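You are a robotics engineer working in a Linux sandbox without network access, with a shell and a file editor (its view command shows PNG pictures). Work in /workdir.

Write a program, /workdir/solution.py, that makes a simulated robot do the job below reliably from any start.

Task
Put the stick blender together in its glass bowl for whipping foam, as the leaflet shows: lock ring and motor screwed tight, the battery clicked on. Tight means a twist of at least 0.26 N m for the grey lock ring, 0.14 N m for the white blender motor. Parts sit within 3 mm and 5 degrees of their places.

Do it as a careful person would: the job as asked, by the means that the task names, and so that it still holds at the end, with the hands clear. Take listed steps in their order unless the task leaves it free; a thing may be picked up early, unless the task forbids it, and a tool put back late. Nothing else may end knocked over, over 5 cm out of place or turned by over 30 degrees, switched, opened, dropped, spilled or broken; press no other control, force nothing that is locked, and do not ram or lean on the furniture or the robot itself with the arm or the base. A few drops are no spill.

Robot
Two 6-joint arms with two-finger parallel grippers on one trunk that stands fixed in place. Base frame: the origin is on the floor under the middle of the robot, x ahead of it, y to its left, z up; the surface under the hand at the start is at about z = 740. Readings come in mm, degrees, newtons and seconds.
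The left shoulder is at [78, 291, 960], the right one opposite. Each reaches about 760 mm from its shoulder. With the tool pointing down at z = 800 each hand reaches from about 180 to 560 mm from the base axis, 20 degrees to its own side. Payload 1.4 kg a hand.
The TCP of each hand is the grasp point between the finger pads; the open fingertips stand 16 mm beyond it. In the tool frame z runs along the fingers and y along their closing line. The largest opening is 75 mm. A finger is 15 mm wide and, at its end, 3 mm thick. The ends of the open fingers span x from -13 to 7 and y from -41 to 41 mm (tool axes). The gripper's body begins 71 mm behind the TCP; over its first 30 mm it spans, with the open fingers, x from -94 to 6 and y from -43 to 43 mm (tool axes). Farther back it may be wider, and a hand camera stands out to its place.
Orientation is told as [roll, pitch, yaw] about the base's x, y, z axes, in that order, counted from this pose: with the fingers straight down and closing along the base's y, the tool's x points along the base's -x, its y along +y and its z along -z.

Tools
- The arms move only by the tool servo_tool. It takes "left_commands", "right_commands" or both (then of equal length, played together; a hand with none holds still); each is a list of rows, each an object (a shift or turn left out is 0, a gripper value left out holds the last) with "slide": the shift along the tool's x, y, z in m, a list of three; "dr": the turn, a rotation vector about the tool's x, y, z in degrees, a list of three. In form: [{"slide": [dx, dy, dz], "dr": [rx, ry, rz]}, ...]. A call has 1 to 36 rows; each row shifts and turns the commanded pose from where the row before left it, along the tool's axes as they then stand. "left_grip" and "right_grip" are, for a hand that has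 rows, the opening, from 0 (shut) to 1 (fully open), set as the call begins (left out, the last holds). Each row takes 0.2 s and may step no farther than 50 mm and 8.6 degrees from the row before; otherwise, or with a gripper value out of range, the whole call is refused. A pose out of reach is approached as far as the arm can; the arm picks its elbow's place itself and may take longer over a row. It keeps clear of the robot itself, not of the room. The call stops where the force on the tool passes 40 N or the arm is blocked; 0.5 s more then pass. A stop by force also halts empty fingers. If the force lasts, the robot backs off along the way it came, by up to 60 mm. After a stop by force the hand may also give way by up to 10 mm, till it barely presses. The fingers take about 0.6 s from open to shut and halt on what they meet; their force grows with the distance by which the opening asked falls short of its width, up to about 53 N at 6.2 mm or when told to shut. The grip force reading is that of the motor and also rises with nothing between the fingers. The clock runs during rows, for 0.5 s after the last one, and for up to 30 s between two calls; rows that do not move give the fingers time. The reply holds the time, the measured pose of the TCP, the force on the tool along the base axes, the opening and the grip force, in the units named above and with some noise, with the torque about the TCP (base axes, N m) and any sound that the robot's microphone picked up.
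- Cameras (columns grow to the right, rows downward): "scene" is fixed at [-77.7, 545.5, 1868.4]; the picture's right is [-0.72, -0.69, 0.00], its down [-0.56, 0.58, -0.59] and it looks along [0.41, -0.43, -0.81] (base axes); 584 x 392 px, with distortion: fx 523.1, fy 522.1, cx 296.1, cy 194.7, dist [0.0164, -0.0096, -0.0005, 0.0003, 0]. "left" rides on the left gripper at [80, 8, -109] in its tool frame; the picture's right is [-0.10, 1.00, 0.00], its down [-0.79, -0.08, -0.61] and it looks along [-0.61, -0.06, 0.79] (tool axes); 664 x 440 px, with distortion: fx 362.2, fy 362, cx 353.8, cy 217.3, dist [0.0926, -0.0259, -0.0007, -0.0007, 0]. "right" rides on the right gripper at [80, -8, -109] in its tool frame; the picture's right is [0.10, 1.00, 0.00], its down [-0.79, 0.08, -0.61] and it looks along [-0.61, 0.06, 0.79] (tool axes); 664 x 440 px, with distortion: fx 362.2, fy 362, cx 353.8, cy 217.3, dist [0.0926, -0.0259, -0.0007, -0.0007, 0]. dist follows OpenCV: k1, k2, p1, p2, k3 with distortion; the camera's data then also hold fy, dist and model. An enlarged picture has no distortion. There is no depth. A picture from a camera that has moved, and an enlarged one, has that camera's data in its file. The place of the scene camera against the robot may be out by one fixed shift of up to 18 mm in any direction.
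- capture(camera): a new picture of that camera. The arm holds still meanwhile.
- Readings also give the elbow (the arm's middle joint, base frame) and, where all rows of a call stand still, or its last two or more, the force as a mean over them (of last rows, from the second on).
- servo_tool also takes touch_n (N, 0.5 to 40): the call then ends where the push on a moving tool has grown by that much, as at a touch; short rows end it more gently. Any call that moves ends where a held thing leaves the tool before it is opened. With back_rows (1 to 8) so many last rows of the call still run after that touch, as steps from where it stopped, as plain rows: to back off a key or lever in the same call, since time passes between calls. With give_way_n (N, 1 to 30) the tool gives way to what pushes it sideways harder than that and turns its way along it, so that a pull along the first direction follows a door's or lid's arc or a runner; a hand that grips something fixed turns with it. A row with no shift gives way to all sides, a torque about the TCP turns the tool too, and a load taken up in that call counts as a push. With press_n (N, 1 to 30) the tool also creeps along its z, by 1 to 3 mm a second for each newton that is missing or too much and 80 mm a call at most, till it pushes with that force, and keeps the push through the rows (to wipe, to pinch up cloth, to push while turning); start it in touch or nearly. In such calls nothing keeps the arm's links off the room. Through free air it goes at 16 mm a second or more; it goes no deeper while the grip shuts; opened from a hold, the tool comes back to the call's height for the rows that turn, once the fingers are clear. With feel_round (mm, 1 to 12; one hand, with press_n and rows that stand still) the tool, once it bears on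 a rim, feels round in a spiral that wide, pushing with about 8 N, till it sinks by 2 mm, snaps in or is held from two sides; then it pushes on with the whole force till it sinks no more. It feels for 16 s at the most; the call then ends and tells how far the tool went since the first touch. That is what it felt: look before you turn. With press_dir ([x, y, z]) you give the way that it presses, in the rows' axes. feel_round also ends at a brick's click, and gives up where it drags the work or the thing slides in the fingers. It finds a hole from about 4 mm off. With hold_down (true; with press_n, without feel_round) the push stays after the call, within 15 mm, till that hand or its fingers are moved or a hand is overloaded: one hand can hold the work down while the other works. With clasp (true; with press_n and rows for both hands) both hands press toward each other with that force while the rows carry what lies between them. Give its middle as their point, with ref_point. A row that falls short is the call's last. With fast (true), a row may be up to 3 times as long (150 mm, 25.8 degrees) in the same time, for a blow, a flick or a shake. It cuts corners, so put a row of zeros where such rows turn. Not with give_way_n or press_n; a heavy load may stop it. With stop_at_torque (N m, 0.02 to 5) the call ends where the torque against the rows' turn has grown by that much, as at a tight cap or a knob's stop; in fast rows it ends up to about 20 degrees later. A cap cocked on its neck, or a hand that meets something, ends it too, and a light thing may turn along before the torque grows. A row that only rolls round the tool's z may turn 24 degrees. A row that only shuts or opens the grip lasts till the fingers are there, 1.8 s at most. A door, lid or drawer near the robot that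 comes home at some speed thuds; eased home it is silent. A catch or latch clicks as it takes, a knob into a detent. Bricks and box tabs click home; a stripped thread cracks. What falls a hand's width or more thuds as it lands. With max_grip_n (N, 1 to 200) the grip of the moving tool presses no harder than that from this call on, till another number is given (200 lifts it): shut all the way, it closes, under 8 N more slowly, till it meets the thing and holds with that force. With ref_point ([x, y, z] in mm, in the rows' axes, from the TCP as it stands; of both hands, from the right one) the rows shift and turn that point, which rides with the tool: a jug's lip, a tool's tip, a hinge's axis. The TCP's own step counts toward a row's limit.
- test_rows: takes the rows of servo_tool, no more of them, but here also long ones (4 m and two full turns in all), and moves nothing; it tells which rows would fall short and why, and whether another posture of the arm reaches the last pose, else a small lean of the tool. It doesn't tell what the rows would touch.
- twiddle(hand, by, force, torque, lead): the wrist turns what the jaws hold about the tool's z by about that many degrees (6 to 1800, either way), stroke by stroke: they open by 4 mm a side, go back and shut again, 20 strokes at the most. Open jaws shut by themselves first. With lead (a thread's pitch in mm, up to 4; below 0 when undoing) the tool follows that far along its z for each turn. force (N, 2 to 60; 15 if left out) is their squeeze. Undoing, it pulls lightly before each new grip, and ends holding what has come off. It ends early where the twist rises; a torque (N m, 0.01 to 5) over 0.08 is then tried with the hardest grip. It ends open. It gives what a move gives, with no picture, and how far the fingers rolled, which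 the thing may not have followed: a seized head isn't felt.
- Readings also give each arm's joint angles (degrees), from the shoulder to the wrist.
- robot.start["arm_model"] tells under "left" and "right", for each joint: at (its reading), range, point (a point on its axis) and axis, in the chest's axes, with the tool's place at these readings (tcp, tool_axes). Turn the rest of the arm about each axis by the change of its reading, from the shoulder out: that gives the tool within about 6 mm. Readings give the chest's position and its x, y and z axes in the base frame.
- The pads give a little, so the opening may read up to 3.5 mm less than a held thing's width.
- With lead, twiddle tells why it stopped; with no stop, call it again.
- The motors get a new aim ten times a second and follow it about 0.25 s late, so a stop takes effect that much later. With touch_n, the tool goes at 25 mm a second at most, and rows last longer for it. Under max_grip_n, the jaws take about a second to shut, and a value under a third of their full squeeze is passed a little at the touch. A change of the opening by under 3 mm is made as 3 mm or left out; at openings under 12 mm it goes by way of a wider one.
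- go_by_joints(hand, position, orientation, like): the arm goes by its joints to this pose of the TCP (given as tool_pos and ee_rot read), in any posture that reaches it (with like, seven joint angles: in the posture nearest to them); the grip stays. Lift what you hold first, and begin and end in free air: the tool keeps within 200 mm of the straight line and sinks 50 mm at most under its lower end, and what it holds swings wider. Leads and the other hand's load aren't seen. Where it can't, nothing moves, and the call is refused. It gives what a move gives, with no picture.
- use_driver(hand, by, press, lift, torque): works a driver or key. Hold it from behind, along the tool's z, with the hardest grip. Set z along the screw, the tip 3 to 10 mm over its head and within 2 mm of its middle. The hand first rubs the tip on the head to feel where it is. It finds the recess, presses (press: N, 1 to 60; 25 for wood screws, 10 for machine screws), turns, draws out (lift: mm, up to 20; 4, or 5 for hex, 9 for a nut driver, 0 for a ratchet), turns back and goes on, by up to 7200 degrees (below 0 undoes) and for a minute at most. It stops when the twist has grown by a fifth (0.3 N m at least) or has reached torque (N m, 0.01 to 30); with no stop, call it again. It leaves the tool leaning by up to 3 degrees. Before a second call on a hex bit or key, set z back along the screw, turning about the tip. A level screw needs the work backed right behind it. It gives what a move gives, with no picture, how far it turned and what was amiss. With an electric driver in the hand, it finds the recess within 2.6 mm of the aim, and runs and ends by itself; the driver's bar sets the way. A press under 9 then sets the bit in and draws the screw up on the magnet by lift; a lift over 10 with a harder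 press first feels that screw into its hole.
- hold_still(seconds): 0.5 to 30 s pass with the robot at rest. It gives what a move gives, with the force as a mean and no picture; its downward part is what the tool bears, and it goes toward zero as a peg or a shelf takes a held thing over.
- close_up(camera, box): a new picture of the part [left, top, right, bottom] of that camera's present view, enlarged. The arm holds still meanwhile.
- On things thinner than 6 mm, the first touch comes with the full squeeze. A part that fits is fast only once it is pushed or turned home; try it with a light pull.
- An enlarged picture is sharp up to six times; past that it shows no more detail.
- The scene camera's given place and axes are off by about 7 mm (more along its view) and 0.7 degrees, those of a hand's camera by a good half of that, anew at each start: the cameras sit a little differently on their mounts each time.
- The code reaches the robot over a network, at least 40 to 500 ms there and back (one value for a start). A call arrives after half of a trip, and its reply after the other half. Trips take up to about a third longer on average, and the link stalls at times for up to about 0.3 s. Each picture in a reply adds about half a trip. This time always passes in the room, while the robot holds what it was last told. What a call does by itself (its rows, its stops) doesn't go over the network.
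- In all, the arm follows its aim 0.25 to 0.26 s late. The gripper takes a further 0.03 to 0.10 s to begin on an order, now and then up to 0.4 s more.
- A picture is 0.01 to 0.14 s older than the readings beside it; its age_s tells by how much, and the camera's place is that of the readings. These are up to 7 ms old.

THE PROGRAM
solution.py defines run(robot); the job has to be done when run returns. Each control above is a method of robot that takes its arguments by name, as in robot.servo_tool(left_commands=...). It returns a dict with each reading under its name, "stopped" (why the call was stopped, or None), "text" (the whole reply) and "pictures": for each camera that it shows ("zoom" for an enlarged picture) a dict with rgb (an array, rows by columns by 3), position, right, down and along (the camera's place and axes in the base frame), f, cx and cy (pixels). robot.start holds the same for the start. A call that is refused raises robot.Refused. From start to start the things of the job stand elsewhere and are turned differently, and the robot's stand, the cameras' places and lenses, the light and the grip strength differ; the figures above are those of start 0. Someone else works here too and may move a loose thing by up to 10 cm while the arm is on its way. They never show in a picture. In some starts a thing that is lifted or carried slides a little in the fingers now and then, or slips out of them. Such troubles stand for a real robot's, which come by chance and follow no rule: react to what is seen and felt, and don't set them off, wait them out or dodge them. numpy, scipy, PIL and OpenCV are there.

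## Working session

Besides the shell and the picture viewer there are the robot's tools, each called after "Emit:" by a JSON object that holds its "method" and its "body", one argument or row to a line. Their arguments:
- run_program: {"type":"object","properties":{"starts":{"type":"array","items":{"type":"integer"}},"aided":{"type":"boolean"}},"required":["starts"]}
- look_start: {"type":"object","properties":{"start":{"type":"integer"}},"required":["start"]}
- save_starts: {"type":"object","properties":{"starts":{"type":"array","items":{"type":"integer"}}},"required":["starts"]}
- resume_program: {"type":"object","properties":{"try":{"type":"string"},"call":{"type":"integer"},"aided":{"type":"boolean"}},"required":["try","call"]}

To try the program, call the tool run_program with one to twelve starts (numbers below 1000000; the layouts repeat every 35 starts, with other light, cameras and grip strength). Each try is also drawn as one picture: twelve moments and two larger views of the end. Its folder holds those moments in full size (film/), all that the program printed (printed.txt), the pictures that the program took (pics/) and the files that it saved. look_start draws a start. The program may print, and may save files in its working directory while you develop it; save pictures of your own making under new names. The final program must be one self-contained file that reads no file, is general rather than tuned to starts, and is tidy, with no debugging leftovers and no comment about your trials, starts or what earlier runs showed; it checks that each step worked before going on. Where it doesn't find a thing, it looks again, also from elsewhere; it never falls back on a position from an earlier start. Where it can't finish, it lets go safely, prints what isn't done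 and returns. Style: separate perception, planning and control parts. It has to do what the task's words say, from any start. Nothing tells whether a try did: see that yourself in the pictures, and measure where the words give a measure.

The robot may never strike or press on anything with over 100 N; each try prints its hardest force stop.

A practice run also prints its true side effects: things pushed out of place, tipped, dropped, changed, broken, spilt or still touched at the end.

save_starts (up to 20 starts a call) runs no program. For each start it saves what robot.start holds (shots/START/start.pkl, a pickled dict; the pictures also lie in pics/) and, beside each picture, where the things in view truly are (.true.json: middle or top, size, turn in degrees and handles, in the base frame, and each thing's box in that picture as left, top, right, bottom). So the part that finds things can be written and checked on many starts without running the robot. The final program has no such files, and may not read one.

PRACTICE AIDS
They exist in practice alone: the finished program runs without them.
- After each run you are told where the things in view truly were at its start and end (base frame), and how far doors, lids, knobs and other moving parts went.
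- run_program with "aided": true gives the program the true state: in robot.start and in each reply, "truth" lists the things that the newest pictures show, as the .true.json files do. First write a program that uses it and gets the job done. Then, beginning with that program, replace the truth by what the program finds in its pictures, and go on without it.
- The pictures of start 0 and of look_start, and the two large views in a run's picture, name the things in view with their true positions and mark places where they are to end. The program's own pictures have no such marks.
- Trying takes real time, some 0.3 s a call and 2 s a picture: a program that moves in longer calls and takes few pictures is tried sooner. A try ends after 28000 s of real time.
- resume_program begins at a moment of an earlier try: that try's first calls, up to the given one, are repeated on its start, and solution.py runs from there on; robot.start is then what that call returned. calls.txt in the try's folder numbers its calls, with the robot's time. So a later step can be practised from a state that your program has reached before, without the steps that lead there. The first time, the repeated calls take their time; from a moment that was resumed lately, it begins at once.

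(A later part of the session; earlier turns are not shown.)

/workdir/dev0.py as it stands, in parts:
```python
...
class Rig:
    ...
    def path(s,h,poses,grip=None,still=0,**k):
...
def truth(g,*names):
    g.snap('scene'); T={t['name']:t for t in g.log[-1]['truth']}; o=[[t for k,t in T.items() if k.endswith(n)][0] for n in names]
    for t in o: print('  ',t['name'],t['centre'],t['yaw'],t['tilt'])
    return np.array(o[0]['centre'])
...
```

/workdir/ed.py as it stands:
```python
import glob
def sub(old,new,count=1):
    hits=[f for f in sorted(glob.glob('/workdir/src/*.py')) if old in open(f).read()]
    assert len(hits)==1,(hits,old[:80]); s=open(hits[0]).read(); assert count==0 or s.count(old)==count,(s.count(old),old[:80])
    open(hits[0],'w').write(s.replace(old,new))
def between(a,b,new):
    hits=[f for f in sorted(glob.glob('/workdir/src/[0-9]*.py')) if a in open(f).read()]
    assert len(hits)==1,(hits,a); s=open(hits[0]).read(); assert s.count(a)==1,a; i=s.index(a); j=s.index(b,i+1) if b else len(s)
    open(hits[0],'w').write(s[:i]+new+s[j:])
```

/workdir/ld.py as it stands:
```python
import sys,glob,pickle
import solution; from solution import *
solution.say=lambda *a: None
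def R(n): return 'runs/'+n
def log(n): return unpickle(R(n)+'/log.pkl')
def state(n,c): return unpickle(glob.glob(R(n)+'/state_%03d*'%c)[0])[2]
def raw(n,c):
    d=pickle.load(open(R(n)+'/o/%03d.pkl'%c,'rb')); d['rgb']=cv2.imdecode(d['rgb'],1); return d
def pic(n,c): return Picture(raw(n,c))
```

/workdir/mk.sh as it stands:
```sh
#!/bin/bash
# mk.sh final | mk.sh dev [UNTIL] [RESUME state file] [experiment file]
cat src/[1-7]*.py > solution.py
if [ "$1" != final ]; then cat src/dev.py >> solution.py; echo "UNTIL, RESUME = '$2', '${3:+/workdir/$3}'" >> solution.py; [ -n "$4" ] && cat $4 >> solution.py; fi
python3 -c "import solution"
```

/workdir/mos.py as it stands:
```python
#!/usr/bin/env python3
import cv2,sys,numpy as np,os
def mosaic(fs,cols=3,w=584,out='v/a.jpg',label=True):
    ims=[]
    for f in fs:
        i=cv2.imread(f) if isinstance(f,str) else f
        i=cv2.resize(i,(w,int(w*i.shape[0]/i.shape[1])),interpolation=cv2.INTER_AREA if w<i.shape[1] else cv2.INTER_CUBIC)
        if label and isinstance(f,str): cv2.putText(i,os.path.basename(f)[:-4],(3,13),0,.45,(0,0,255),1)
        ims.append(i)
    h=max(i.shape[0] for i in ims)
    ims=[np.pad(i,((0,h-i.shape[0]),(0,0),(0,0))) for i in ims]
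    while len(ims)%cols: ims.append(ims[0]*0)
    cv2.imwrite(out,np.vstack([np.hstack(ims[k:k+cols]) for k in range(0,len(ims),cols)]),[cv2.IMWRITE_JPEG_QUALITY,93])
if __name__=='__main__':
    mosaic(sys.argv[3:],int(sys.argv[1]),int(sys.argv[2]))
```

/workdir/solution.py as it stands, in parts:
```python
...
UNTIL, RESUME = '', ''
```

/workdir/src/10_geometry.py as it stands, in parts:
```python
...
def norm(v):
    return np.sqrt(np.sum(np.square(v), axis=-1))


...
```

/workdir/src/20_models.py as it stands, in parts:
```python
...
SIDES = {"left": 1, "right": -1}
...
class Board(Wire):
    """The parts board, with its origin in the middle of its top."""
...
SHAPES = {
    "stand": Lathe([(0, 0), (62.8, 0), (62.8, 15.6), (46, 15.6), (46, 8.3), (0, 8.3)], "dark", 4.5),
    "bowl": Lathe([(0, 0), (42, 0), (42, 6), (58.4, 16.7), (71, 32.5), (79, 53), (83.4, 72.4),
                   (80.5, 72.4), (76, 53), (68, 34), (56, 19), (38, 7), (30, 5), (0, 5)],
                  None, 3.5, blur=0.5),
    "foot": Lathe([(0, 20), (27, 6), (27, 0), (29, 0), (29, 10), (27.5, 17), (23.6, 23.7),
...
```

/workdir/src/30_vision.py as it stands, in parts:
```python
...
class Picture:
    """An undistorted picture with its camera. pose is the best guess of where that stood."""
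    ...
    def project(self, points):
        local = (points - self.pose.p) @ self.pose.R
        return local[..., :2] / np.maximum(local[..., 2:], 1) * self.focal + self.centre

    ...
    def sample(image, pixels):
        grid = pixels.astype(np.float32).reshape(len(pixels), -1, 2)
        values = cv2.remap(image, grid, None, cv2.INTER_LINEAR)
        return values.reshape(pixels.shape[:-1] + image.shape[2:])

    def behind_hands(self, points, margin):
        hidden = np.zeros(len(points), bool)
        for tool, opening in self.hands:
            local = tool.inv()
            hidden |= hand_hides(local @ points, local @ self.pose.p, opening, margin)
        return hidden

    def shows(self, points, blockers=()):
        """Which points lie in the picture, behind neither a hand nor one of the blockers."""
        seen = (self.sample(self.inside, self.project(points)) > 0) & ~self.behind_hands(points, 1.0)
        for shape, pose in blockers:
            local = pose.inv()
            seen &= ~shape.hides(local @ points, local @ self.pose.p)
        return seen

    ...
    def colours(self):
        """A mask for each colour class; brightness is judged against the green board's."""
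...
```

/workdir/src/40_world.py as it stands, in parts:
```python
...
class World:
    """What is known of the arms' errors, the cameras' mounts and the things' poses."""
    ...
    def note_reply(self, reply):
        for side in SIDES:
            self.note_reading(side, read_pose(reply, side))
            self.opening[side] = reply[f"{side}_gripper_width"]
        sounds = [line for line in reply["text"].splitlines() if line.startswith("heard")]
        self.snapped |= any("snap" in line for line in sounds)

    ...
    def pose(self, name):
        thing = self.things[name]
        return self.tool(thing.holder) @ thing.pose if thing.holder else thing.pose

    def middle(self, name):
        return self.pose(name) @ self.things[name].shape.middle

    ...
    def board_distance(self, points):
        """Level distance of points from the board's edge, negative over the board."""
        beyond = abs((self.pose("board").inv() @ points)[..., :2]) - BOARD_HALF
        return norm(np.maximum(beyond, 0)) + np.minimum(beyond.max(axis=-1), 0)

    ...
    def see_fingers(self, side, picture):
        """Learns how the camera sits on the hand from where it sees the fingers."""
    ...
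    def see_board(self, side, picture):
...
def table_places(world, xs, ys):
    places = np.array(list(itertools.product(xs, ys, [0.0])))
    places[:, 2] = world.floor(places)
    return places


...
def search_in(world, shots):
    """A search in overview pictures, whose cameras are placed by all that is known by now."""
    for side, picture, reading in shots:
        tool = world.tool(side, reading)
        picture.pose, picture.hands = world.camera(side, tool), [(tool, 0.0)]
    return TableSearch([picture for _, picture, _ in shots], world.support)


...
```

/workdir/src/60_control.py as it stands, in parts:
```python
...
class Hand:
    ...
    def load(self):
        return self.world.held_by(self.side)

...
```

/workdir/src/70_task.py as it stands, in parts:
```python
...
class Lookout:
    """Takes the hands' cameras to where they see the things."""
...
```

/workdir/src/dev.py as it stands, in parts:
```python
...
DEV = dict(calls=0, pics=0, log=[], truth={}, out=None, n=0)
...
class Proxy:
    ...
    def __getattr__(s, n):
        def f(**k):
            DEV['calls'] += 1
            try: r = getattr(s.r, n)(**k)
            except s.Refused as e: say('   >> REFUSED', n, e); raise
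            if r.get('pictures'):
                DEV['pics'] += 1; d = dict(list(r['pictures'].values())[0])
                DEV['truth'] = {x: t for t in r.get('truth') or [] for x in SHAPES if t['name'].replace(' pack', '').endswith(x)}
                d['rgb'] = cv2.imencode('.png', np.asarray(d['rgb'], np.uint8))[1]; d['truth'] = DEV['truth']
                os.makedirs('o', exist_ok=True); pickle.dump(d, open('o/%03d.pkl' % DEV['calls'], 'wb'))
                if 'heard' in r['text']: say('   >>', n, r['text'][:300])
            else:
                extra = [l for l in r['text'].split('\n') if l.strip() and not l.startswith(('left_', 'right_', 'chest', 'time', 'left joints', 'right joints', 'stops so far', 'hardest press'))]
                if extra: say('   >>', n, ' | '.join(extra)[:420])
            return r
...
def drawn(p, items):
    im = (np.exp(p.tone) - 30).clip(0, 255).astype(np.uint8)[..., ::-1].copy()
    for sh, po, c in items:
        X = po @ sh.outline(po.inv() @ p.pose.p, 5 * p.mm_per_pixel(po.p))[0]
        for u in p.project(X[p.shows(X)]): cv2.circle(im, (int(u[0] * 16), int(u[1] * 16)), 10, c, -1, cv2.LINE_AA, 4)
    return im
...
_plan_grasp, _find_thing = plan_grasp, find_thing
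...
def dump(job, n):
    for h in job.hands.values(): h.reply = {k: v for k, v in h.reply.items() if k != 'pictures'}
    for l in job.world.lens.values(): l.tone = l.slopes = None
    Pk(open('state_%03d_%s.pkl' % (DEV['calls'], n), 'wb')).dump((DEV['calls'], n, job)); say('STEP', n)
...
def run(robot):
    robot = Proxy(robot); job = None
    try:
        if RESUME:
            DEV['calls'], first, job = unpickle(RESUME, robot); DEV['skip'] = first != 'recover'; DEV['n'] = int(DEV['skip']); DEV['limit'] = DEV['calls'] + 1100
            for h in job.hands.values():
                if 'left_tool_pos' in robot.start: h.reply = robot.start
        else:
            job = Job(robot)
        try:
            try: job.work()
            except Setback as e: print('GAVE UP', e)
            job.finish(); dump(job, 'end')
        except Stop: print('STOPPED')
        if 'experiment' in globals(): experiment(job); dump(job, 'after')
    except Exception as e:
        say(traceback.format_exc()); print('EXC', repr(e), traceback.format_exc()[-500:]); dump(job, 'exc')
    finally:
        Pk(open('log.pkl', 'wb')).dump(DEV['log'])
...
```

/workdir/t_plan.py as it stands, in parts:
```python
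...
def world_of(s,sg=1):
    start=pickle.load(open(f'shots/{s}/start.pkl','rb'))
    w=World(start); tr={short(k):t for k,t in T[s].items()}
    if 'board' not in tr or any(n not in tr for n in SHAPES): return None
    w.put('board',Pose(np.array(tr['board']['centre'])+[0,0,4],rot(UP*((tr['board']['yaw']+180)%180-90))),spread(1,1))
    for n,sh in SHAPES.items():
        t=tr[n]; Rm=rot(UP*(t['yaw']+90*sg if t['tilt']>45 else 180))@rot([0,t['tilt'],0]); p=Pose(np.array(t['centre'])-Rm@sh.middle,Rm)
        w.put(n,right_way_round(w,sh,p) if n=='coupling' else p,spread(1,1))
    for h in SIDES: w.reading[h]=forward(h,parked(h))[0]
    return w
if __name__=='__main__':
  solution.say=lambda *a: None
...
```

View /workdir/v/a.jpg

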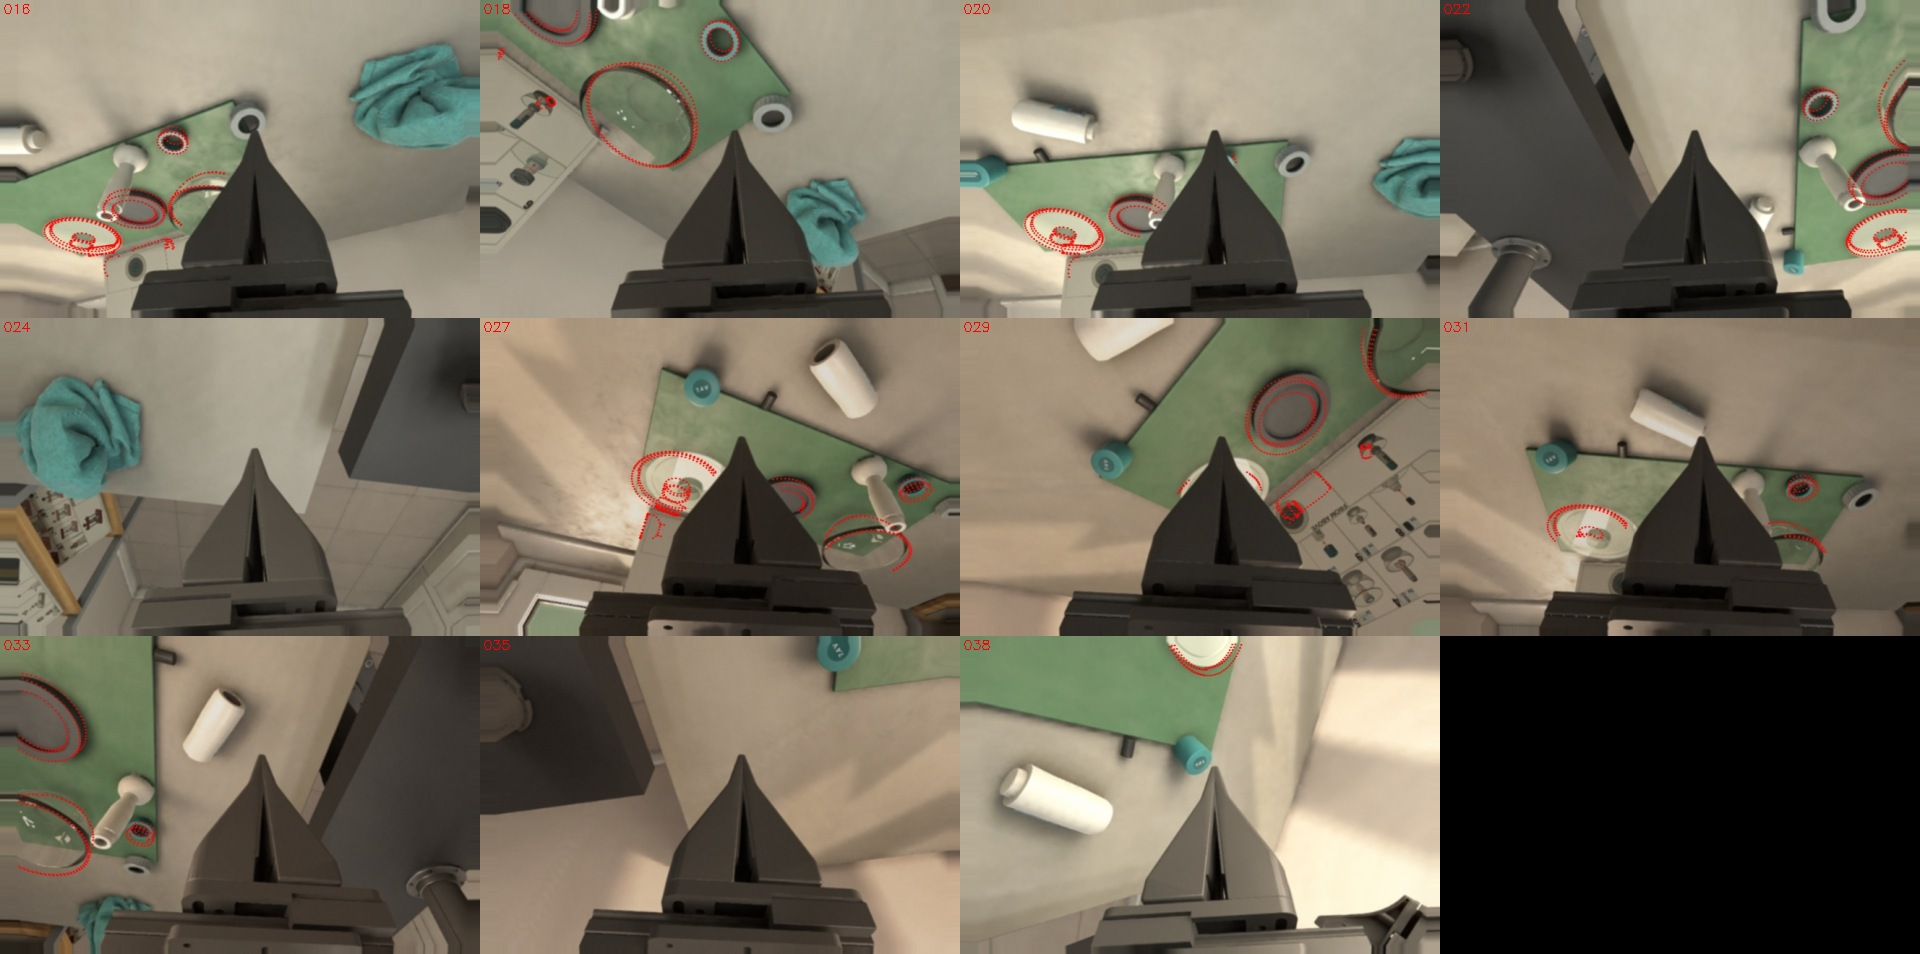

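```bash
cd /workdir; python3 - <<'E'
from ed import *
sub("d['truth'] = DEV['truth']\n","d['truth'] = DEV['truth']; d['reply'] = DEV.get('reply'); d['side'] = k.get('camera')\n")
sub("""            else:
                extra =""","""            else:
                DEV['reply'] = {x: v for x, v in r.items() if x != 'truth'}
                extra =""")
sub("""    robot = Proxy(robot); job = None
""","""    robot = Proxy(robot); job = None
    if not RESUME: pickle.dump(robot.start, open('start.pkl', 'wb'))
""")
E
cat > x_surv.py <<'E'
def find_thing(*a, **k): raise Stop
E
./mk.sh dev "" "" x_surv.py
```

```text
(no output)
```

Emit:
{"method": "run_program", "body": {
  "starts": [0,22,36,37,38,39,40,41,42,43,44,45],
  "aided": true
}}

```text
start 0: the program ran to its end; ended at 71 s after 38 calls; force stops 0; side effects: none; picture: runs/029_start0/film.png
truly, at the start (base frame, mm): bowl stand middle [609.0, 24.0, 756.0], turned -51.0 degrees; small glass bowl middle [630.0, 211.0, 784.0], turned -89.0 degrees; white blender foot middle [370.0, -59.0, 806.0], turned -40.0 degrees; clear splash lid middle [635.0, -179.0, 762.0], turned -89.0 degrees; teal shaft bush middle [489.0, 189.0, 757.0], turned -89.0 degrees; black drive coupling middle [424.0, -188.0, 748.0], turned 88.0 degrees; grey lock ring middle [478.0, 296.0, 758.0], turned -32.0 degrees; white blender motor middle [466.0, -79.0, 772.0], turned 107.0 degrees; teal battery pack middle [493.0, -161.0, 769.0], turned -89.0 degrees; green parts board middle [588.0, 15.0, 744.0], turned -89.0 degrees
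truly, at the end (base frame, mm): bowl stand middle [609.0, 24.0, 756.0], turned -51.0 degrees; small glass bowl middle [630.0, 211.0, 784.0], turned -89.0 degrees; white blender foot middle [370.0, -59.0, 806.0], turned -40.0 degrees; clear splash lid middle [635.0, -179.0, 762.0], turned -89.0 degrees; teal shaft bush middle [489.0, 189.0, 757.0], turned -89.0 degrees; black drive coupling middle [424.0, -188.0, 748.0], turned 88.0 degrees; grey lock ring middle [478.0, 296.0, 758.0], turned -32.0 degrees; white blender motor middle [466.0, -79.0, 772.0], turned 107.0 degrees; teal battery pack middle [493.0, -161.0, 769.0], turned -89.0 degrees; teal t-shirt middle [560.0, 593.0, 772.0], its own corners (two of the hem, then the upper outer ends) [[565.0, 514.0, 741.0], [557.0, 586.0, 741.0], [659.0, 643.0, 741.0], [484.0, 538.0, 741.0]], the middle of its top edge [583.0, 677.0, 745.0], 20% lying open
STOPPED

start 22: the program ran to its end; ended at 83 s after 36 calls; force stops 0; side effects: none; picture: runs/029_start22/film.png
truly, at the start (base frame, mm): bowl stand middle [600.0, -93.0, 756.0], turned -73.0 degrees; small glass bowl middle [616.0, 94.0, 784.0], turned 89.0 degrees; white blender foot middle [465.0, 5.0, 814.0], turned 2.0 degrees; clear splash lid middle [635.0, -282.0, 762.0], turned -87.0 degrees; teal shaft bush middle [461.0, 98.0, 757.0], turned 61.0 degrees; black drive coupling middle [414.0, -219.0, 748.0], turned 87.0 degrees; grey lock ring middle [478.0, 227.0, 756.0], turned 38.0 degrees; white blender motor middle [344.0, -141.0, 764.0], turned 151.0 degrees; teal battery pack middle [421.0, -318.0, 768.0], turned 123.0 degrees; green parts board middle [578.0, -82.0, 744.0], turned -91.0 degrees
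truly, at the end (base frame, mm): bowl stand middle [600.0, -93.0, 756.0], turned -73.0 degrees; small glass bowl middle [616.0, 94.0, 784.0], turned 89.0 degrees; white blender foot middle [465.0, 5.0, 814.0], turned 2.0 degrees; clear splash lid middle [635.0, -282.0, 762.0], turned -87.0 degrees; teal shaft bush middle [461.0, 98.0, 757.0], turned 61.0 degrees; black drive coupling middle [414.0, -219.0, 748.0], turned 87.0 degrees; grey lock ring middle [478.0, 227.0, 756.0], turned 38.0 degrees; white blender motor middle [344.0, -141.0, 764.0], turned 151.0 degrees; teal battery pack middle [421.0, -318.0, 768.0], turned 123.0 degrees; teal t-shirt middle [561.0, 493.0, 772.0], its own corners (two of the hem, then the upper outer ends) [[565.0, 414.0, 741.0], [557.0, 486.0, 741.0], [659.0, 542.0, 741.0], [484.0, 438.0, 741.0]], the middle of its top edge [584.0, 577.0, 745.0], 20% lying open
STOPPED

start 36: the program ran to its end; ended at 74 s after 38 calls; force stops 0; side effects: none; picture: runs/029_start36/film.png
truly, at the start (base frame, mm): bowl stand middle [585.0, -80.0, 756.0], turned -90.0 degrees; small glass bowl middle [631.0, 93.0, 784.0], turned 8.0 degrees; white blender foot middle [333.0, -143.0, 806.0], turned 84.0 degrees; clear splash lid middle [625.0, -275.0, 762.0], turned -90.0 degrees; teal shaft bush middle [465.0, 89.0, 757.0], turned -153.0 degrees; black drive coupling middle [495.0, -399.0, 748.0], turned 3.0 degrees; grey lock ring middle [431.0, 192.0, 757.0], turned -7.0 degrees; white blender motor middle [377.0, -88.0, 764.0], turned -176.0 degrees; teal battery pack middle [498.0, -281.0, 769.0], turned 93.0 degrees; green parts board middle [580.0, -80.0, 744.0], turned -90.0 degrees
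truly, at the end (base frame, mm): bowl stand middle [585.0, -80.0, 756.0], turned -90.0 degrees; small glass bowl middle [631.0, 93.0, 784.0], turned 8.0 degrees; white blender foot middle [333.0, -143.0, 806.0], turned 84.0 degrees; clear splash lid middle [625.0, -275.0, 762.0], turned -90.0 degrees; black drive coupling middle [495.0, -399.0, 748.0], turned 3.0 degrees; white blender motor middle [377.0, -88.0, 764.0], turned -176.0 degrees; teal battery pack middle [498.0, -281.0, 769.0], turned 93.0 degrees; teal t-shirt middle [561.0, 493.0, 772.0], its own corners (two of the hem, then the upper outer ends) [[565.0, 414.0, 741.0], [557.0, 486.0, 741.0], [659.0, 542.0, 741.0], [484.0, 438.0, 741.0]], the middle of its top edge [584.0, 577.0, 745.0], 20% lying open
STOPPED

start 37: the program ran to its end; ended at 69 s after 38 calls; force stops 0; side effects: none; picture: runs/029_start37/film.png
truly, at the start (base frame, mm): bowl stand middle [631.0, -27.0, 756.0], turned 81.0 degrees; small glass bowl middle [620.0, 150.0, 784.0], turned 98.0 degrees; white blender foot middle [327.0, -43.0, 763.0], turned -114.0 degrees; clear splash lid middle [620.0, -218.0, 762.0], turned -87.0 degrees; teal shaft bush middle [460.0, 144.0, 757.0], turned -87.0 degrees; black drive coupling middle [472.0, -251.0, 760.0], turned 17.0 degrees; grey lock ring middle [383.0, 238.0, 754.0], turned 167.0 degrees; white blender motor middle [442.0, -112.0, 772.0], turned 39.0 degrees; teal battery pack middle [418.0, -199.0, 767.0], turned 75.0 degrees; green parts board middle [566.0, -26.0, 744.0], turned -87.0 degrees
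truly, at the end (base frame, mm): bowl stand middle [631.0, -27.0, 756.0], turned 81.0 degrees; small glass bowl middle [620.0, 150.0, 784.0], turned 98.0 degrees; white blender foot middle [327.0, -43.0, 763.0], turned -114.0 degrees; clear splash lid middle [620.0, -218.0, 762.0], turned -87.0 degrees; teal shaft bush middle [460.0, 144.0, 757.0], turned -87.0 degrees; black drive coupling middle [472.0, -251.0, 760.0], turned 17.0 degrees; grey lock ring middle [383.0, 238.0, 754.0], turned 167.0 degrees; white blender motor middle [442.0, -112.0, 772.0], turned 39.0 degrees; teal battery pack middle [418.0, -199.0, 767.0], turned 75.0 degrees; teal t-shirt middle [561.0, 543.0, 772.0], its own corners (two of the hem, then the upper outer ends) [[565.0, 464.0, 741.0], [557.0, 536.0, 741.0], [659.0, 592.0, 741.0], [484.0, 488.0, 741.0]], the middle of its top edge [584.0, 627.0, 745.0], 20% lying open
STOPPED

start 38: the program ran to its end; ended at 75 s after 38 calls; force stops 0; side effects: none; picture: runs/029_start38/film.png
truly, at the start (base frame, mm): bowl stand middle [500.0, 48.0, 756.0], turned 2.0 degrees; small glass bowl middle [575.0, 215.0, 784.0], turned -90.0 degrees; white blender foot middle [285.0, -49.0, 806.0], turned 140.0 degrees; clear splash lid middle [575.0, -175.0, 762.0], turned -90.0 degrees; teal shaft bush middle [452.0, 192.0, 757.0], turned -90.0 degrees; black drive coupling middle [433.0, -300.0, 748.0], turned -180.0 degrees; grey lock ring middle [399.0, 311.0, 756.0], turned -91.0 degrees; white blender motor middle [440.0, -75.0, 802.0], turned -90.0 degrees; teal battery pack middle [378.0, -195.0, 768.0], turned 121.0 degrees; green parts board middle [530.0, 20.0, 744.0], turned -90.0 degrees
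truly, at the end (base frame, mm): small glass bowl middle [575.0, 215.0, 784.0], turned -90.0 degrees; white blender foot middle [285.0, -49.0, 806.0], turned 140.0 degrees; clear splash lid middle [575.0, -175.0, 762.0], turned -90.0 degrees; black drive coupling middle [433.0, -300.0, 748.0], turned -180.0 degrees; grey lock ring middle [399.0, 311.0, 756.0], turned -91.0 degrees; teal battery pack middle [378.0, -195.0, 768.0], turned 121.0 degrees; teal t-shirt middle [510.0, 593.0, 772.0], its own corners (two of the hem, then the upper outer ends) [[515.0, 514.0, 741.0], [507.0, 586.0, 741.0], [609.0, 643.0, 741.0], [434.0, 538.0, 741.0]], the middle of its top edge [533.0, 677.0, 745.0], 20% lying open
STOPPED

start 39: the program ran to its end; ended at 67 s after 38 calls; force stops 0; side effects: none; picture: runs/029_start39/film.png
truly, at the start (base frame, mm): bowl stand middle [573.0, 24.0, 756.0], turned -176.0 degrees; small glass bowl middle [584.0, 215.0, 784.0], turned -94.0 degrees; white blender foot middle [451.0, 14.0, 814.0], turned 125.0 degrees; clear splash lid middle [575.0, -175.0, 762.0], turned -90.0 degrees; teal shaft bush middle [433.0, 195.0, 757.0], turned -90.0 degrees; grey lock ring middle [309.0, 266.0, 750.0], turned -122.0 degrees; white blender motor middle [352.0, 20.0, 768.0], turned -100.0 degrees; teal battery pack middle [426.0, -116.0, 769.0], turned 84.0 degrees; green parts board middle [530.0, 20.0, 744.0], turned -90.0 degrees
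truly, at the end (base frame, mm): bowl stand middle [573.0, 24.0, 756.0], turned -176.0 degrees; small glass bowl middle [584.0, 215.0, 784.0], turned -94.0 degrees; white blender foot middle [451.0, 14.0, 814.0], turned 125.0 degrees; clear splash lid middle [575.0, -175.0, 762.0], turned -90.0 degrees; teal shaft bush middle [433.0, 195.0, 757.0], turned -90.0 degrees; black drive coupling middle [452.0, -278.0, 760.0], turned 141.0 degrees; grey lock ring middle [309.0, 266.0, 750.0], turned -122.0 degrees; white blender motor middle [352.0, 20.0, 768.0], turned -100.0 degrees; teal battery pack middle [426.0, -116.0, 769.0], turned 84.0 degrees; teal t-shirt middle [510.0, 593.0, 772.0], its own corners (two of the hem, then the upper outer ends) [[515.0, 514.0, 741.0], [507.0, 586.0, 741.0], [609.0, 643.0, 741.0], [434.0, 538.0, 741.0]], the middle of its top edge [533.0, 677.0, 745.0], 20% lying open
STOPPED

start 40: the program ran to its end; ended at 71 s after 38 calls; force stops 0; side effects: none; picture: runs/029_start40/film.png
truly, at the start (base frame, mm): bowl stand middle [583.0, 36.0, 756.0], turned 110.0 degrees; small glass bowl middle [580.0, 229.0, 784.0], turned -89.0 degrees; white blender foot middle [304.0, 122.0, 763.0], turned 78.0 degrees; clear splash lid middle [584.0, -161.0, 762.0], turned -89.0 degrees; teal shaft bush middle [394.0, 216.0, 757.0], turned 92.0 degrees; black drive coupling middle [453.0, -248.0, 760.0], turned -126.0 degrees; grey lock ring middle [404.0, 368.0, 750.0], turned 136.0 degrees; white blender motor middle [351.0, -107.0, 768.0], turned -112.0 degrees; teal battery pack middle [385.0, -169.0, 767.0], turned 84.0 degrees; green parts board middle [537.0, 34.0, 744.0], turned -89.0 degrees
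truly, at the end (base frame, mm): bowl stand middle [583.0, 36.0, 756.0], turned 110.0 degrees; small glass bowl middle [580.0, 229.0, 784.0], turned -89.0 degrees; white blender foot middle [304.0, 122.0, 763.0], turned 78.0 degrees; clear splash lid middle [584.0, -161.0, 762.0], turned -89.0 degrees; teal shaft bush middle [394.0, 216.0, 757.0], turned 92.0 degrees; black drive coupling middle [453.0, -248.0, 760.0], turned -126.0 degrees; grey lock ring middle [404.0, 368.0, 750.0], turned 136.0 degrees; white blender motor middle [351.0, -107.0, 768.0], turned -112.0 degrees; teal battery pack middle [385.0, -169.0, 767.0], turned 84.0 degrees; teal t-shirt middle [511.0, 593.0, 772.0], its own corners (two of the hem, then the upper outer ends) [[515.0, 514.0, 741.0], [507.0, 586.0, 741.0], [609.0, 642.0, 741.0], [434.0, 538.0, 741.0]], the middle of its top edge [534.0, 677.0, 745.0], 20% lying open
STOPPED

start 41: the program ran to its end; ended at 71 s after 37 calls; force stops 0; side effects: none; picture: runs/029_start41/film.png
truly, at the start (base frame, mm): bowl stand middle [590.0, -37.0, 756.0], turned -90.0 degrees; small glass bowl middle [630.0, 158.0, 784.0], turned -90.0 degrees; white blender foot middle [466.0, 50.0, 814.0], turned 130.0 degrees; clear splash lid middle [629.0, -232.0, 762.0], turned -90.0 degrees; teal shaft bush middle [488.0, 138.0, 757.0], turned -90.0 degrees; black drive coupling middle [570.0, -358.0, 748.0], turned -19.0 degrees; grey lock ring middle [452.0, 348.0, 750.0], turned 24.0 degrees; white blender motor middle [457.0, -84.0, 772.0], turned 146.0 degrees; teal battery pack middle [484.0, -183.0, 769.0], turned 170.0 degrees
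truly, at the end (base frame, mm): bowl stand middle [590.0, -37.0, 756.0], turned -90.0 degrees; small glass bowl middle [630.0, 158.0, 784.0], turned -90.0 degrees; white blender foot middle [466.0, 50.0, 814.0], turned 130.0 degrees; clear splash lid middle [629.0, -232.0, 762.0], turned -90.0 degrees; teal shaft bush middle [488.0, 138.0, 757.0], turned -90.0 degrees; black drive coupling middle [570.0, -358.0, 748.0], turned -19.0 degrees; grey lock ring middle [452.0, 348.0, 750.0], turned 24.0 degrees; white blender motor middle [457.0, -84.0, 772.0], turned 146.0 degrees; teal battery pack middle [484.0, -183.0, 769.0], turned 170.0 degrees; teal t-shirt middle [561.0, 543.0, 772.0], its own corners (two of the hem, then the upper outer ends) [[565.0, 464.0, 741.0], [557.0, 536.0, 741.0], [659.0, 592.0, 741.0], [484.0, 488.0, 741.0]], the middle of its top edge [584.0, 627.0, 745.0], 20% lying open
STOPPED

start 42: the program ran to its end; ended at 69 s after 38 calls; force stops 0; side effects: none; picture: runs/029_start42/film.png
truly, at the start (base frame, mm): bowl stand middle [594.0, -128.0, 756.0], turned -3.0 degrees; small glass bowl middle [609.0, 78.0, 784.0], turned -90.0 degrees; white blender foot middle [428.0, -85.0, 814.0], turned 122.0 degrees; clear splash lid middle [607.0, -312.0, 762.0], turned -90.0 degrees; teal shaft bush middle [441.0, 34.0, 757.0], turned 21.0 degrees; black drive coupling middle [491.0, -326.0, 760.0], turned -50.0 degrees; grey lock ring middle [432.0, 137.0, 758.0], turned 162.0 degrees; white blender motor middle [468.0, -178.0, 772.0], turned -76.0 degrees; teal battery pack middle [434.0, -293.0, 769.0], turned 88.0 degrees; green parts board middle [563.0, -116.0, 744.0], turned -90.0 degrees
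truly, at the end (base frame, mm): bowl stand middle [594.0, -128.0, 756.0], turned -3.0 degrees; small glass bowl middle [609.0, 78.0, 784.0], turned -90.0 degrees; clear splash lid middle [607.0, -312.0, 762.0], turned -90.0 degrees; black drive coupling middle [491.0, -326.0, 760.0], turned -50.0 degrees; white blender motor middle [468.0, -178.0, 772.0], turned -76.0 degrees; teal battery pack middle [434.0, -293.0, 769.0], turned 88.0 degrees; teal t-shirt middle [561.0, 443.0, 772.0], its own corners (two of the hem, then the upper outer ends) [[565.0, 364.0, 741.0], [557.0, 436.0, 741.0], [659.0, 492.0, 741.0], [484.0, 388.0, 741.0]], the middle of its top edge [584.0, 527.0, 745.0], 20% lying open
STOPPED

start 43: the program ran to its end; ended at 78 s after 38 calls; force stops 0; side effects: none; picture: runs/029_start43/film.png
truly, at the start (base frame, mm): bowl stand middle [644.0, -79.0, 756.0], turned -146.0 degrees; small glass bowl middle [630.0, 116.0, 784.0], turned -94.0 degrees; white blender foot middle [500.0, -96.0, 814.0], turned 168.0 degrees; clear splash lid middle [605.0, -273.0, 762.0], turned -94.0 degrees; teal shaft bush middle [441.0, 103.0, 757.0], turned 89.0 degrees; black drive coupling middle [459.0, -324.0, 760.0], turned -94.0 degrees; grey lock ring middle [482.0, 226.0, 758.0], turned -58.0 degrees; white blender motor middle [400.0, -104.0, 764.0], turned -172.0 degrees; teal battery pack middle [431.0, -241.0, 769.0], turned 136.0 degrees; green parts board middle [572.0, -76.0, 744.0], turned -94.0 degrees
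truly, at the end (base frame, mm): bowl stand middle [644.0, -79.0, 756.0], turned -146.0 degrees; small glass bowl middle [630.0, 116.0, 784.0], turned -94.0 degrees; white blender foot middle [500.0, -96.0, 814.0], turned 168.0 degrees; clear splash lid middle [605.0, -273.0, 762.0], turned -94.0 degrees; teal shaft bush middle [441.0, 103.0, 757.0], turned 89.0 degrees; black drive coupling middle [459.0, -324.0, 760.0], turned -94.0 degrees; grey lock ring middle [482.0, 226.0, 758.0], turned -58.0 degrees; white blender motor middle [400.0, -104.0, 764.0], turned -172.0 degrees; teal battery pack middle [431.0, -241.0, 769.0], turned 136.0 degrees; teal t-shirt middle [561.0, 493.0, 772.0], its own corners (two of the hem, then the upper outer ends) [[565.0, 414.0, 741.0], [557.0, 486.0, 741.0], [659.0, 543.0, 741.0], [484.0, 438.0, 741.0]], the middle of its top edge [583.0, 577.0, 745.0], 20% lying open
STOPPED

start 44: the program ran to its end; ended at 84 s after 38 calls; force stops 0; side effects: none; picture: runs/029_start44/film.png
truly, at the start (base frame, mm): bowl stand middle [592.0, 19.0, 756.0], turned 179.0 degrees; small glass bowl middle [563.0, 198.0, 784.0], turned -90.0 degrees; white blender foot middle [262.0, 121.0, 763.0], turned -90.0 degrees; clear splash lid middle [562.0, -192.0, 762.0], turned -90.0 degrees; teal shaft bush middle [376.0, 208.0, 757.0], turned -99.0 degrees; black drive coupling middle [399.0, -227.0, 760.0], turned 147.0 degrees; grey lock ring middle [402.0, 374.0, 750.0], turned 75.0 degrees; white blender motor middle [418.0, -117.0, 772.0], turned -83.0 degrees; teal battery pack middle [462.0, -22.0, 769.0], turned 69.0 degrees; green parts board middle [517.0, 3.0, 744.0], turned -90.0 degrees; teal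 t-shirt middle [510.0, 593.0, 772.0], its own corners (two of the hem, then the upper outer ends) [[515.0, 514.0, 741.0], [507.0, 586.0, 741.0], [609.0, 643.0, 741.0], [434.0, 538.0, 741.0]], the middle of its top edge [533.0, 677.0, 745.0], 20% lying open
truly, at the end (base frame, mm): bowl stand middle [592.0, 19.0, 756.0], turned 179.0 degrees; small glass bowl middle [563.0, 198.0, 784.0], turned -90.0 degrees; white blender foot middle [262.0, 121.0, 763.0], turned -90.0 degrees; clear splash lid middle [562.0, -192.0, 762.0], turned -90.0 degrees; teal shaft bush middle [376.0, 208.0, 757.0], turned -99.0 degrees; black drive coupling middle [399.0, -227.0, 760.0], turned 147.0 degrees; grey lock ring middle [402.0, 374.0, 750.0], turned 75.0 degrees; white blender motor middle [418.0, -117.0, 772.0], turned -83.0 degrees; teal battery pack middle [462.0, -22.0, 769.0], turned 69.0 degrees; teal t-shirt middle [510.0, 593.0, 772.0], its own corners (two of the hem, then the upper outer ends) [[515.0, 514.0, 741.0], [507.0, 586.0, 741.0], [609.0, 643.0, 741.0], [434.0, 538.0, 741.0]], the middle of its top edge [533.0, 677.0, 745.0], 20% lying open
STOPPED

start 45: the program ran to its end; ended at 82 s after 37 calls; force stops 0; side effects: none; picture: runs/029_start45/film.png
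truly, at the start (base frame, mm): bowl stand middle [593.0, -34.0, 756.0], turned -96.0 degrees; small glass bowl middle [566.0, 149.0, 784.0], turned -90.0 degrees; white blender foot middle [432.0, 48.0, 814.0], turned -90.0 degrees; clear splash lid middle [568.0, -241.0, 762.0], turned -90.0 degrees; teal shaft bush middle [378.0, 129.0, 757.0], turned 73.0 degrees; black drive coupling middle [443.0, -304.0, 760.0], turned 4.0 degrees; grey lock ring middle [427.0, 247.0, 758.0], turned -50.0 degrees; white blender motor middle [443.0, -79.0, 772.0], turned 5.0 degrees; teal battery pack middle [385.0, -250.0, 769.0], turned -155.0 degrees; green parts board middle [522.0, -47.0, 744.0], turned -90.0 degrees
truly, at the end (base frame, mm): small glass bowl middle [566.0, 149.0, 784.0], turned -90.0 degrees; clear splash lid middle [568.0, -241.0, 762.0], turned -90.0 degrees; black drive coupling middle [443.0, -304.0, 760.0], turned 4.0 degrees; grey lock ring middle [427.0, 247.0, 758.0], turned -50.0 degrees; white blender motor middle [443.0, -79.0, 772.0], turned 5.0 degrees; teal battery pack middle [385.0, -250.0, 769.0], turned -155.0 degrees; teal t-shirt middle [510.0, 543.0, 772.0], its own corners (two of the hem, then the upper outer ends) [[515.0, 464.0, 741.0], [507.0, 536.0, 741.0], [609.0, 593.0, 741.0], [434.0, 488.0, 741.0]], the middle of its top edge [533.0, 627.0, 745.0], 20% lying open
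STOPPED
```

```bash
cd /workdir; cat > t_surv.py <<'E'
# t_surv.py [find] RUN... : replays surveys offline
from ld import *
import os,time
def survey(run):
    st=pickle.load(open(R(run)+'/start.pkl','rb')); w=World(st); shots=[]; truth={}; notes=[]
    for t in st.get('truth',[]):
        for x in list(SHAPES)+['board']:
            if t['name'].replace(' pack','').endswith(x): truth[x]=t
    for i,f in enumerate(sorted(glob.glob(R(run)+'/o/0[0-3]*.pkl'))[:14]):
        c=int(f[-7:-4]); d=raw(run,c); truth={**d['truth'],**truth}; w.note_reply(d['reply']); p=Picture(d); p.call=c; p.truth=d['truth']; s=d['side']
        if i<4: g=w.see_fingers(s,p)
        else: g=w.see_board(s,p); shots.append((s,p,w.reading[s]))
        notes.append('%02.0f'%(g.score*100) if g else '--')
    return w,shots,truth,notes
if __name__=='__main__':
  find=sys.argv[1]=='find'
  for run in sys.argv[1+find:]:
    run=os.path.basename(run); w,shots,truth,notes=survey(run)
    b=w.pose('board'); print(run[-7:],' '.join(notes),(b.p-truth['board']['centre']).round() if 'board' in truth else '',end=' ')
    if find:
        t0=time.time(); s=search_in(w,shots)
        for n in Lookout.SEARCH_ORDER:
            f=solution._find_thing(w,s,n,Lookout.TABLE_AREA)
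            e=norm(w.middle(n)-truth[n]['centre']) if f else 0
            print(n[:3]+('%02.0f:%.0f'%(f.score*100,e)+'!!'*int(e>12) if f else 'NONE'),end=' ')
    print(flush=True)
E
python3 t_surv.py runs/029_*
```

```text
_start0 91 89 94 94 47 49 49 66 -- -- 53 37 50 -- [6. 1. 3.] 
start22 91 89 95 95 54 34 34 54 -- -- 41 -- 57 -- [ 11. -31.   3.] 
start36 92 89 93 94 57 51 60 46 -- 60 82 73 77 89 [ 4. -2.  3.] 
start37 94 92 94 94 53 58 53 44 -- 41 47 57 59 -- [7. 3. 3.] 
start38 95 90 94 94 57 68 52 53 -- 51 67 50 59 -- [5. 1. 4.] 
start39 95 91 94 92 63 79 68 48 -- 48 71 49 55 -- [5. 1. 2.] 
start40 95 91 95 94 55 67 44 42 -- 46 58 43 48 -- [5. 0. 3.] 
start41 93 92 95 95 56 75 61 46 -- 44 68 53 45 --  
start42 88 88 95 94 44 64 42 49 -- 39 75 39 54 73 [ 4. -2.  3.] 
start43 92 91 94 95 31 38 44 -- -- 51 54 55 50 89 [4. 0. 3.] 
start44 94 90 95 95 60 51 61 56 -- 57 63 52 62 -- [7. 0. 3.] 
start45 91 88 94 94 51 50 59 64 -- 62 62 64 60 92 [4. 1. 3.] 
```

```bash
cd /workdir; cat > t_b.py <<'E'
from t_surv import *
w,shots,truth,notes=survey(sys.argv[1]); s=search_in(w,shots); fs=[]
for i,(side,p,r) in enumerate(shots):
    im=drawn(p,[(Board(),w.pose('board'),(0,0,255))]); g=p.colours()['green']
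    im[g]=(im[g]*0.6+np.array([0,100,0])).astype(np.uint8); cv2.imwrite('v/b%d.jpg'%i,im); fs.append('v/b%d.jpg'%i)
os.system('python3 mos.py 4 450 '+' '.join(fs[:4]+fs[5:9]))
E
python3 t_b.py 029_start22
```

```text
(no output)
```

View /workdir/v/a.jpg

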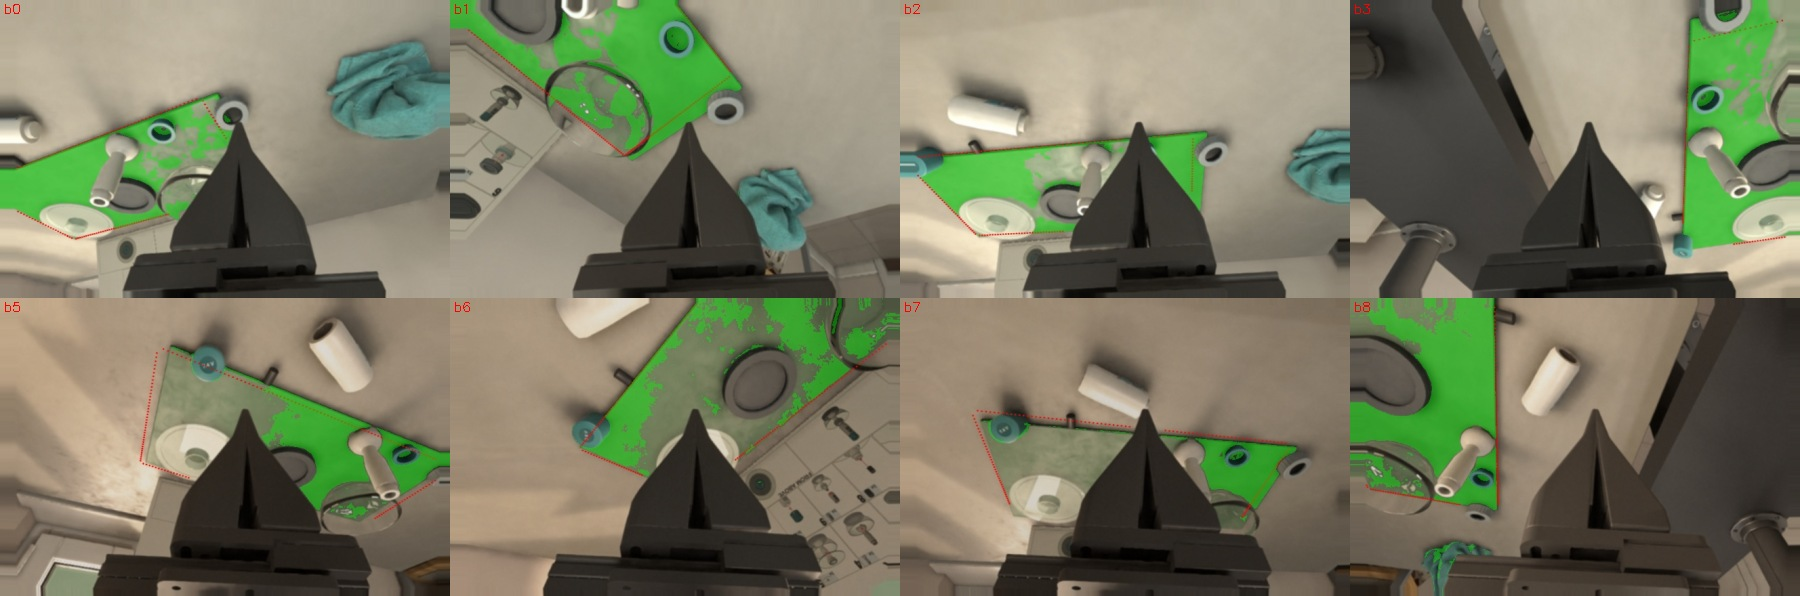

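```bash
cd /workdir; cat > t_col.py <<'E'
from t_surv import *
np.set_printoptions(precision=2)
for run in sorted(glob.glob('runs/029_*')):
    run=os.path.basename(run); w,shots,truth,notes=survey(run); s=search_in(w,shots)
    C=np.array([truth[n]['centre'][:2]+[SHAPES[n].radius*1.3+25+(60 if n in('foot','motor') else 0)] for n in SHAPES])
    P=table_places(w,range(250,720,8),range(-450,380,8)); P=P[(cdist(P[:,:2],C[:,:2])-C[:,2]).min(1)>0]; d=w.board_distance(P)
    for side in SIDES:
        G={k:[] for k in 'btc'}
        for sd,p,r in shots:
            if sd!=side: continue
            for k,Q in (('b',P[d<-20]),('t',P[d>40]),('c',np.array(truth['battery']['centre'])+np.random.normal(size=(30,3))*3)):
                Q=Q[p.shows(Q)&~p.behind_hands(Q,4)]
                if len(Q): G[k].append(p.sample(p.tone,p.project(Q)))
        out=''
        for k in 'btc':
            if not G[k]: continue
            t=np.vstack(G[k]); out+=' %s g'%k+' '.join('%3.0f'%v for v in 100*np.percentile(t@[-1,2,-1],[5,50,95]))+' b'+' '.join('%3.0f'%v for v in 100*np.percentile(t@[-1,0,1],[5,50,95]))+' |'
        print(run[-2:],side[0],out)
E
python3 t_col.py
```

```text
t0 l  b g 26  33  41 b -2   0   2 | t g  2   3   4 b-11  -8  -6 | c g  2  22  39 b -4  19  40 |
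t0 r  b g 27  39  43 b -3   1   3 | t g  1   2   3 b-13 -11  -8 | c g 35  39  42 b 36  41  43 |
22 l  b g 29  39  44 b-12 -10  -8 | t g  6   6   7 b-17 -15 -13 | c g 35  38  39 b 28  29  29 |
22 r  b g 20  32  40 b-19 -17  -8 | t g  3   4   5 b-25 -23 -20 | c g  6  28  33 b-15  14  22 |
36 l  b g 39  44  46 b-11 -10  -8 | t g  4   4   6 b-22 -20 -17 | c g 49  51  54 b 35  36  37 |
36 r  b g 35  45  49 b -9  -7  -4 | t g  6   8   9 b-20 -17 -13 | c g 40  44  52 b 30  34  38 |
37 l  b g 32  38  42 b -2  -0   1 | t g  1   2   4 b-12 -11 -10 | c g 33  39  42 b 31  37  41 |
37 r  b g 37  45  47 b  7   8   9 | t g  4   6   7 b -4  -2  -1 | c g 12  32  42 b 14  37  47 |
38 l  b g 33  38  42 b -3  -1   1 | t g  0   1   2 b-12 -10 -10 | c g 28  36  40 b 28  38  42 |
38 r  b g 34  39  42 b -2   0   2 | t g  1   2   4 b-11  -9  -8 | c g  4  12  37 b  2  12  39 |
39 l  b g 35  39  44 b -3   4   7 | t g  1   3   5 b-16 -14  -3 | c g 40  44  50 b 41  46  48 |
39 r  b g 30  38  44 b -7  -2   3 | t g  2   4   5 b-20 -18  -9 | c g 37  43  46 b 32  39  42 |
40 l  b g 30  36  39 b  0   4   7 | t g -2  -1   0 b -8  -7  -2 | c g 23  34  36 b 34  45  46 |
40 r  b g 36  40  43 b  4   6   7 | t g  1   2   3 b -9  -7  -5 | c g -0  20  42 b -0  28  54 |
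41 l  b g 38  41  44 b  1   3   5 | t g  3   4   5 b -8  -7  -5 | c g 45  47  49 b 48  49  50 |
41 r  b g 28  38  42 b -8  -3  -1 | t g -1   1   2 b-16 -14 -12 | c g 34  38  45 b 33  37  41 |
42 l  b g 35  38  44 b -6  -5  -3 | t g  2   3   5 b-16 -14 -10 | c g 41  45  46 b 37  40  41 |
42 r  b g 26  35  44 b-10  -7  -4 | t g  2   4   5 b-16 -15 -12 | c g 26  40  44 b 17  34  40 |
43 l  b g 37  40  43 b -4  -3  -2 | t g  0   1   2 b-15 -13 -12 | c g 41  43  46 b 40  41  43 |
43 r  b g 38  42  46 b -3  -2  -0 | t g  1   2   3 b-14 -12 -11 | c g 31  37  40 b 29  37  41 |
44 l  b g 35  39  42 b  2   4   6 | t g -2  -0   1 b -9  -6  -5 | c g 36  41  51 b 40  46  53 |
44 r  b g 35  38  42 b  1   3   4 | t g -2  -1   1 b-10  -7  -5 | c g 28  35  46 b 32  39  46 |
45 l  b g 40  43  45 b -4  -2   1 | t g  5   6   8 b-17 -13 -10 | c g 40  46  49 b 37  39  41 |
45 r  b g 36  42  46 b -4  -1   1 | t g  5   6   8 b-19 -14 -10 | c g 21  41  46 b 17  37  42 |
```

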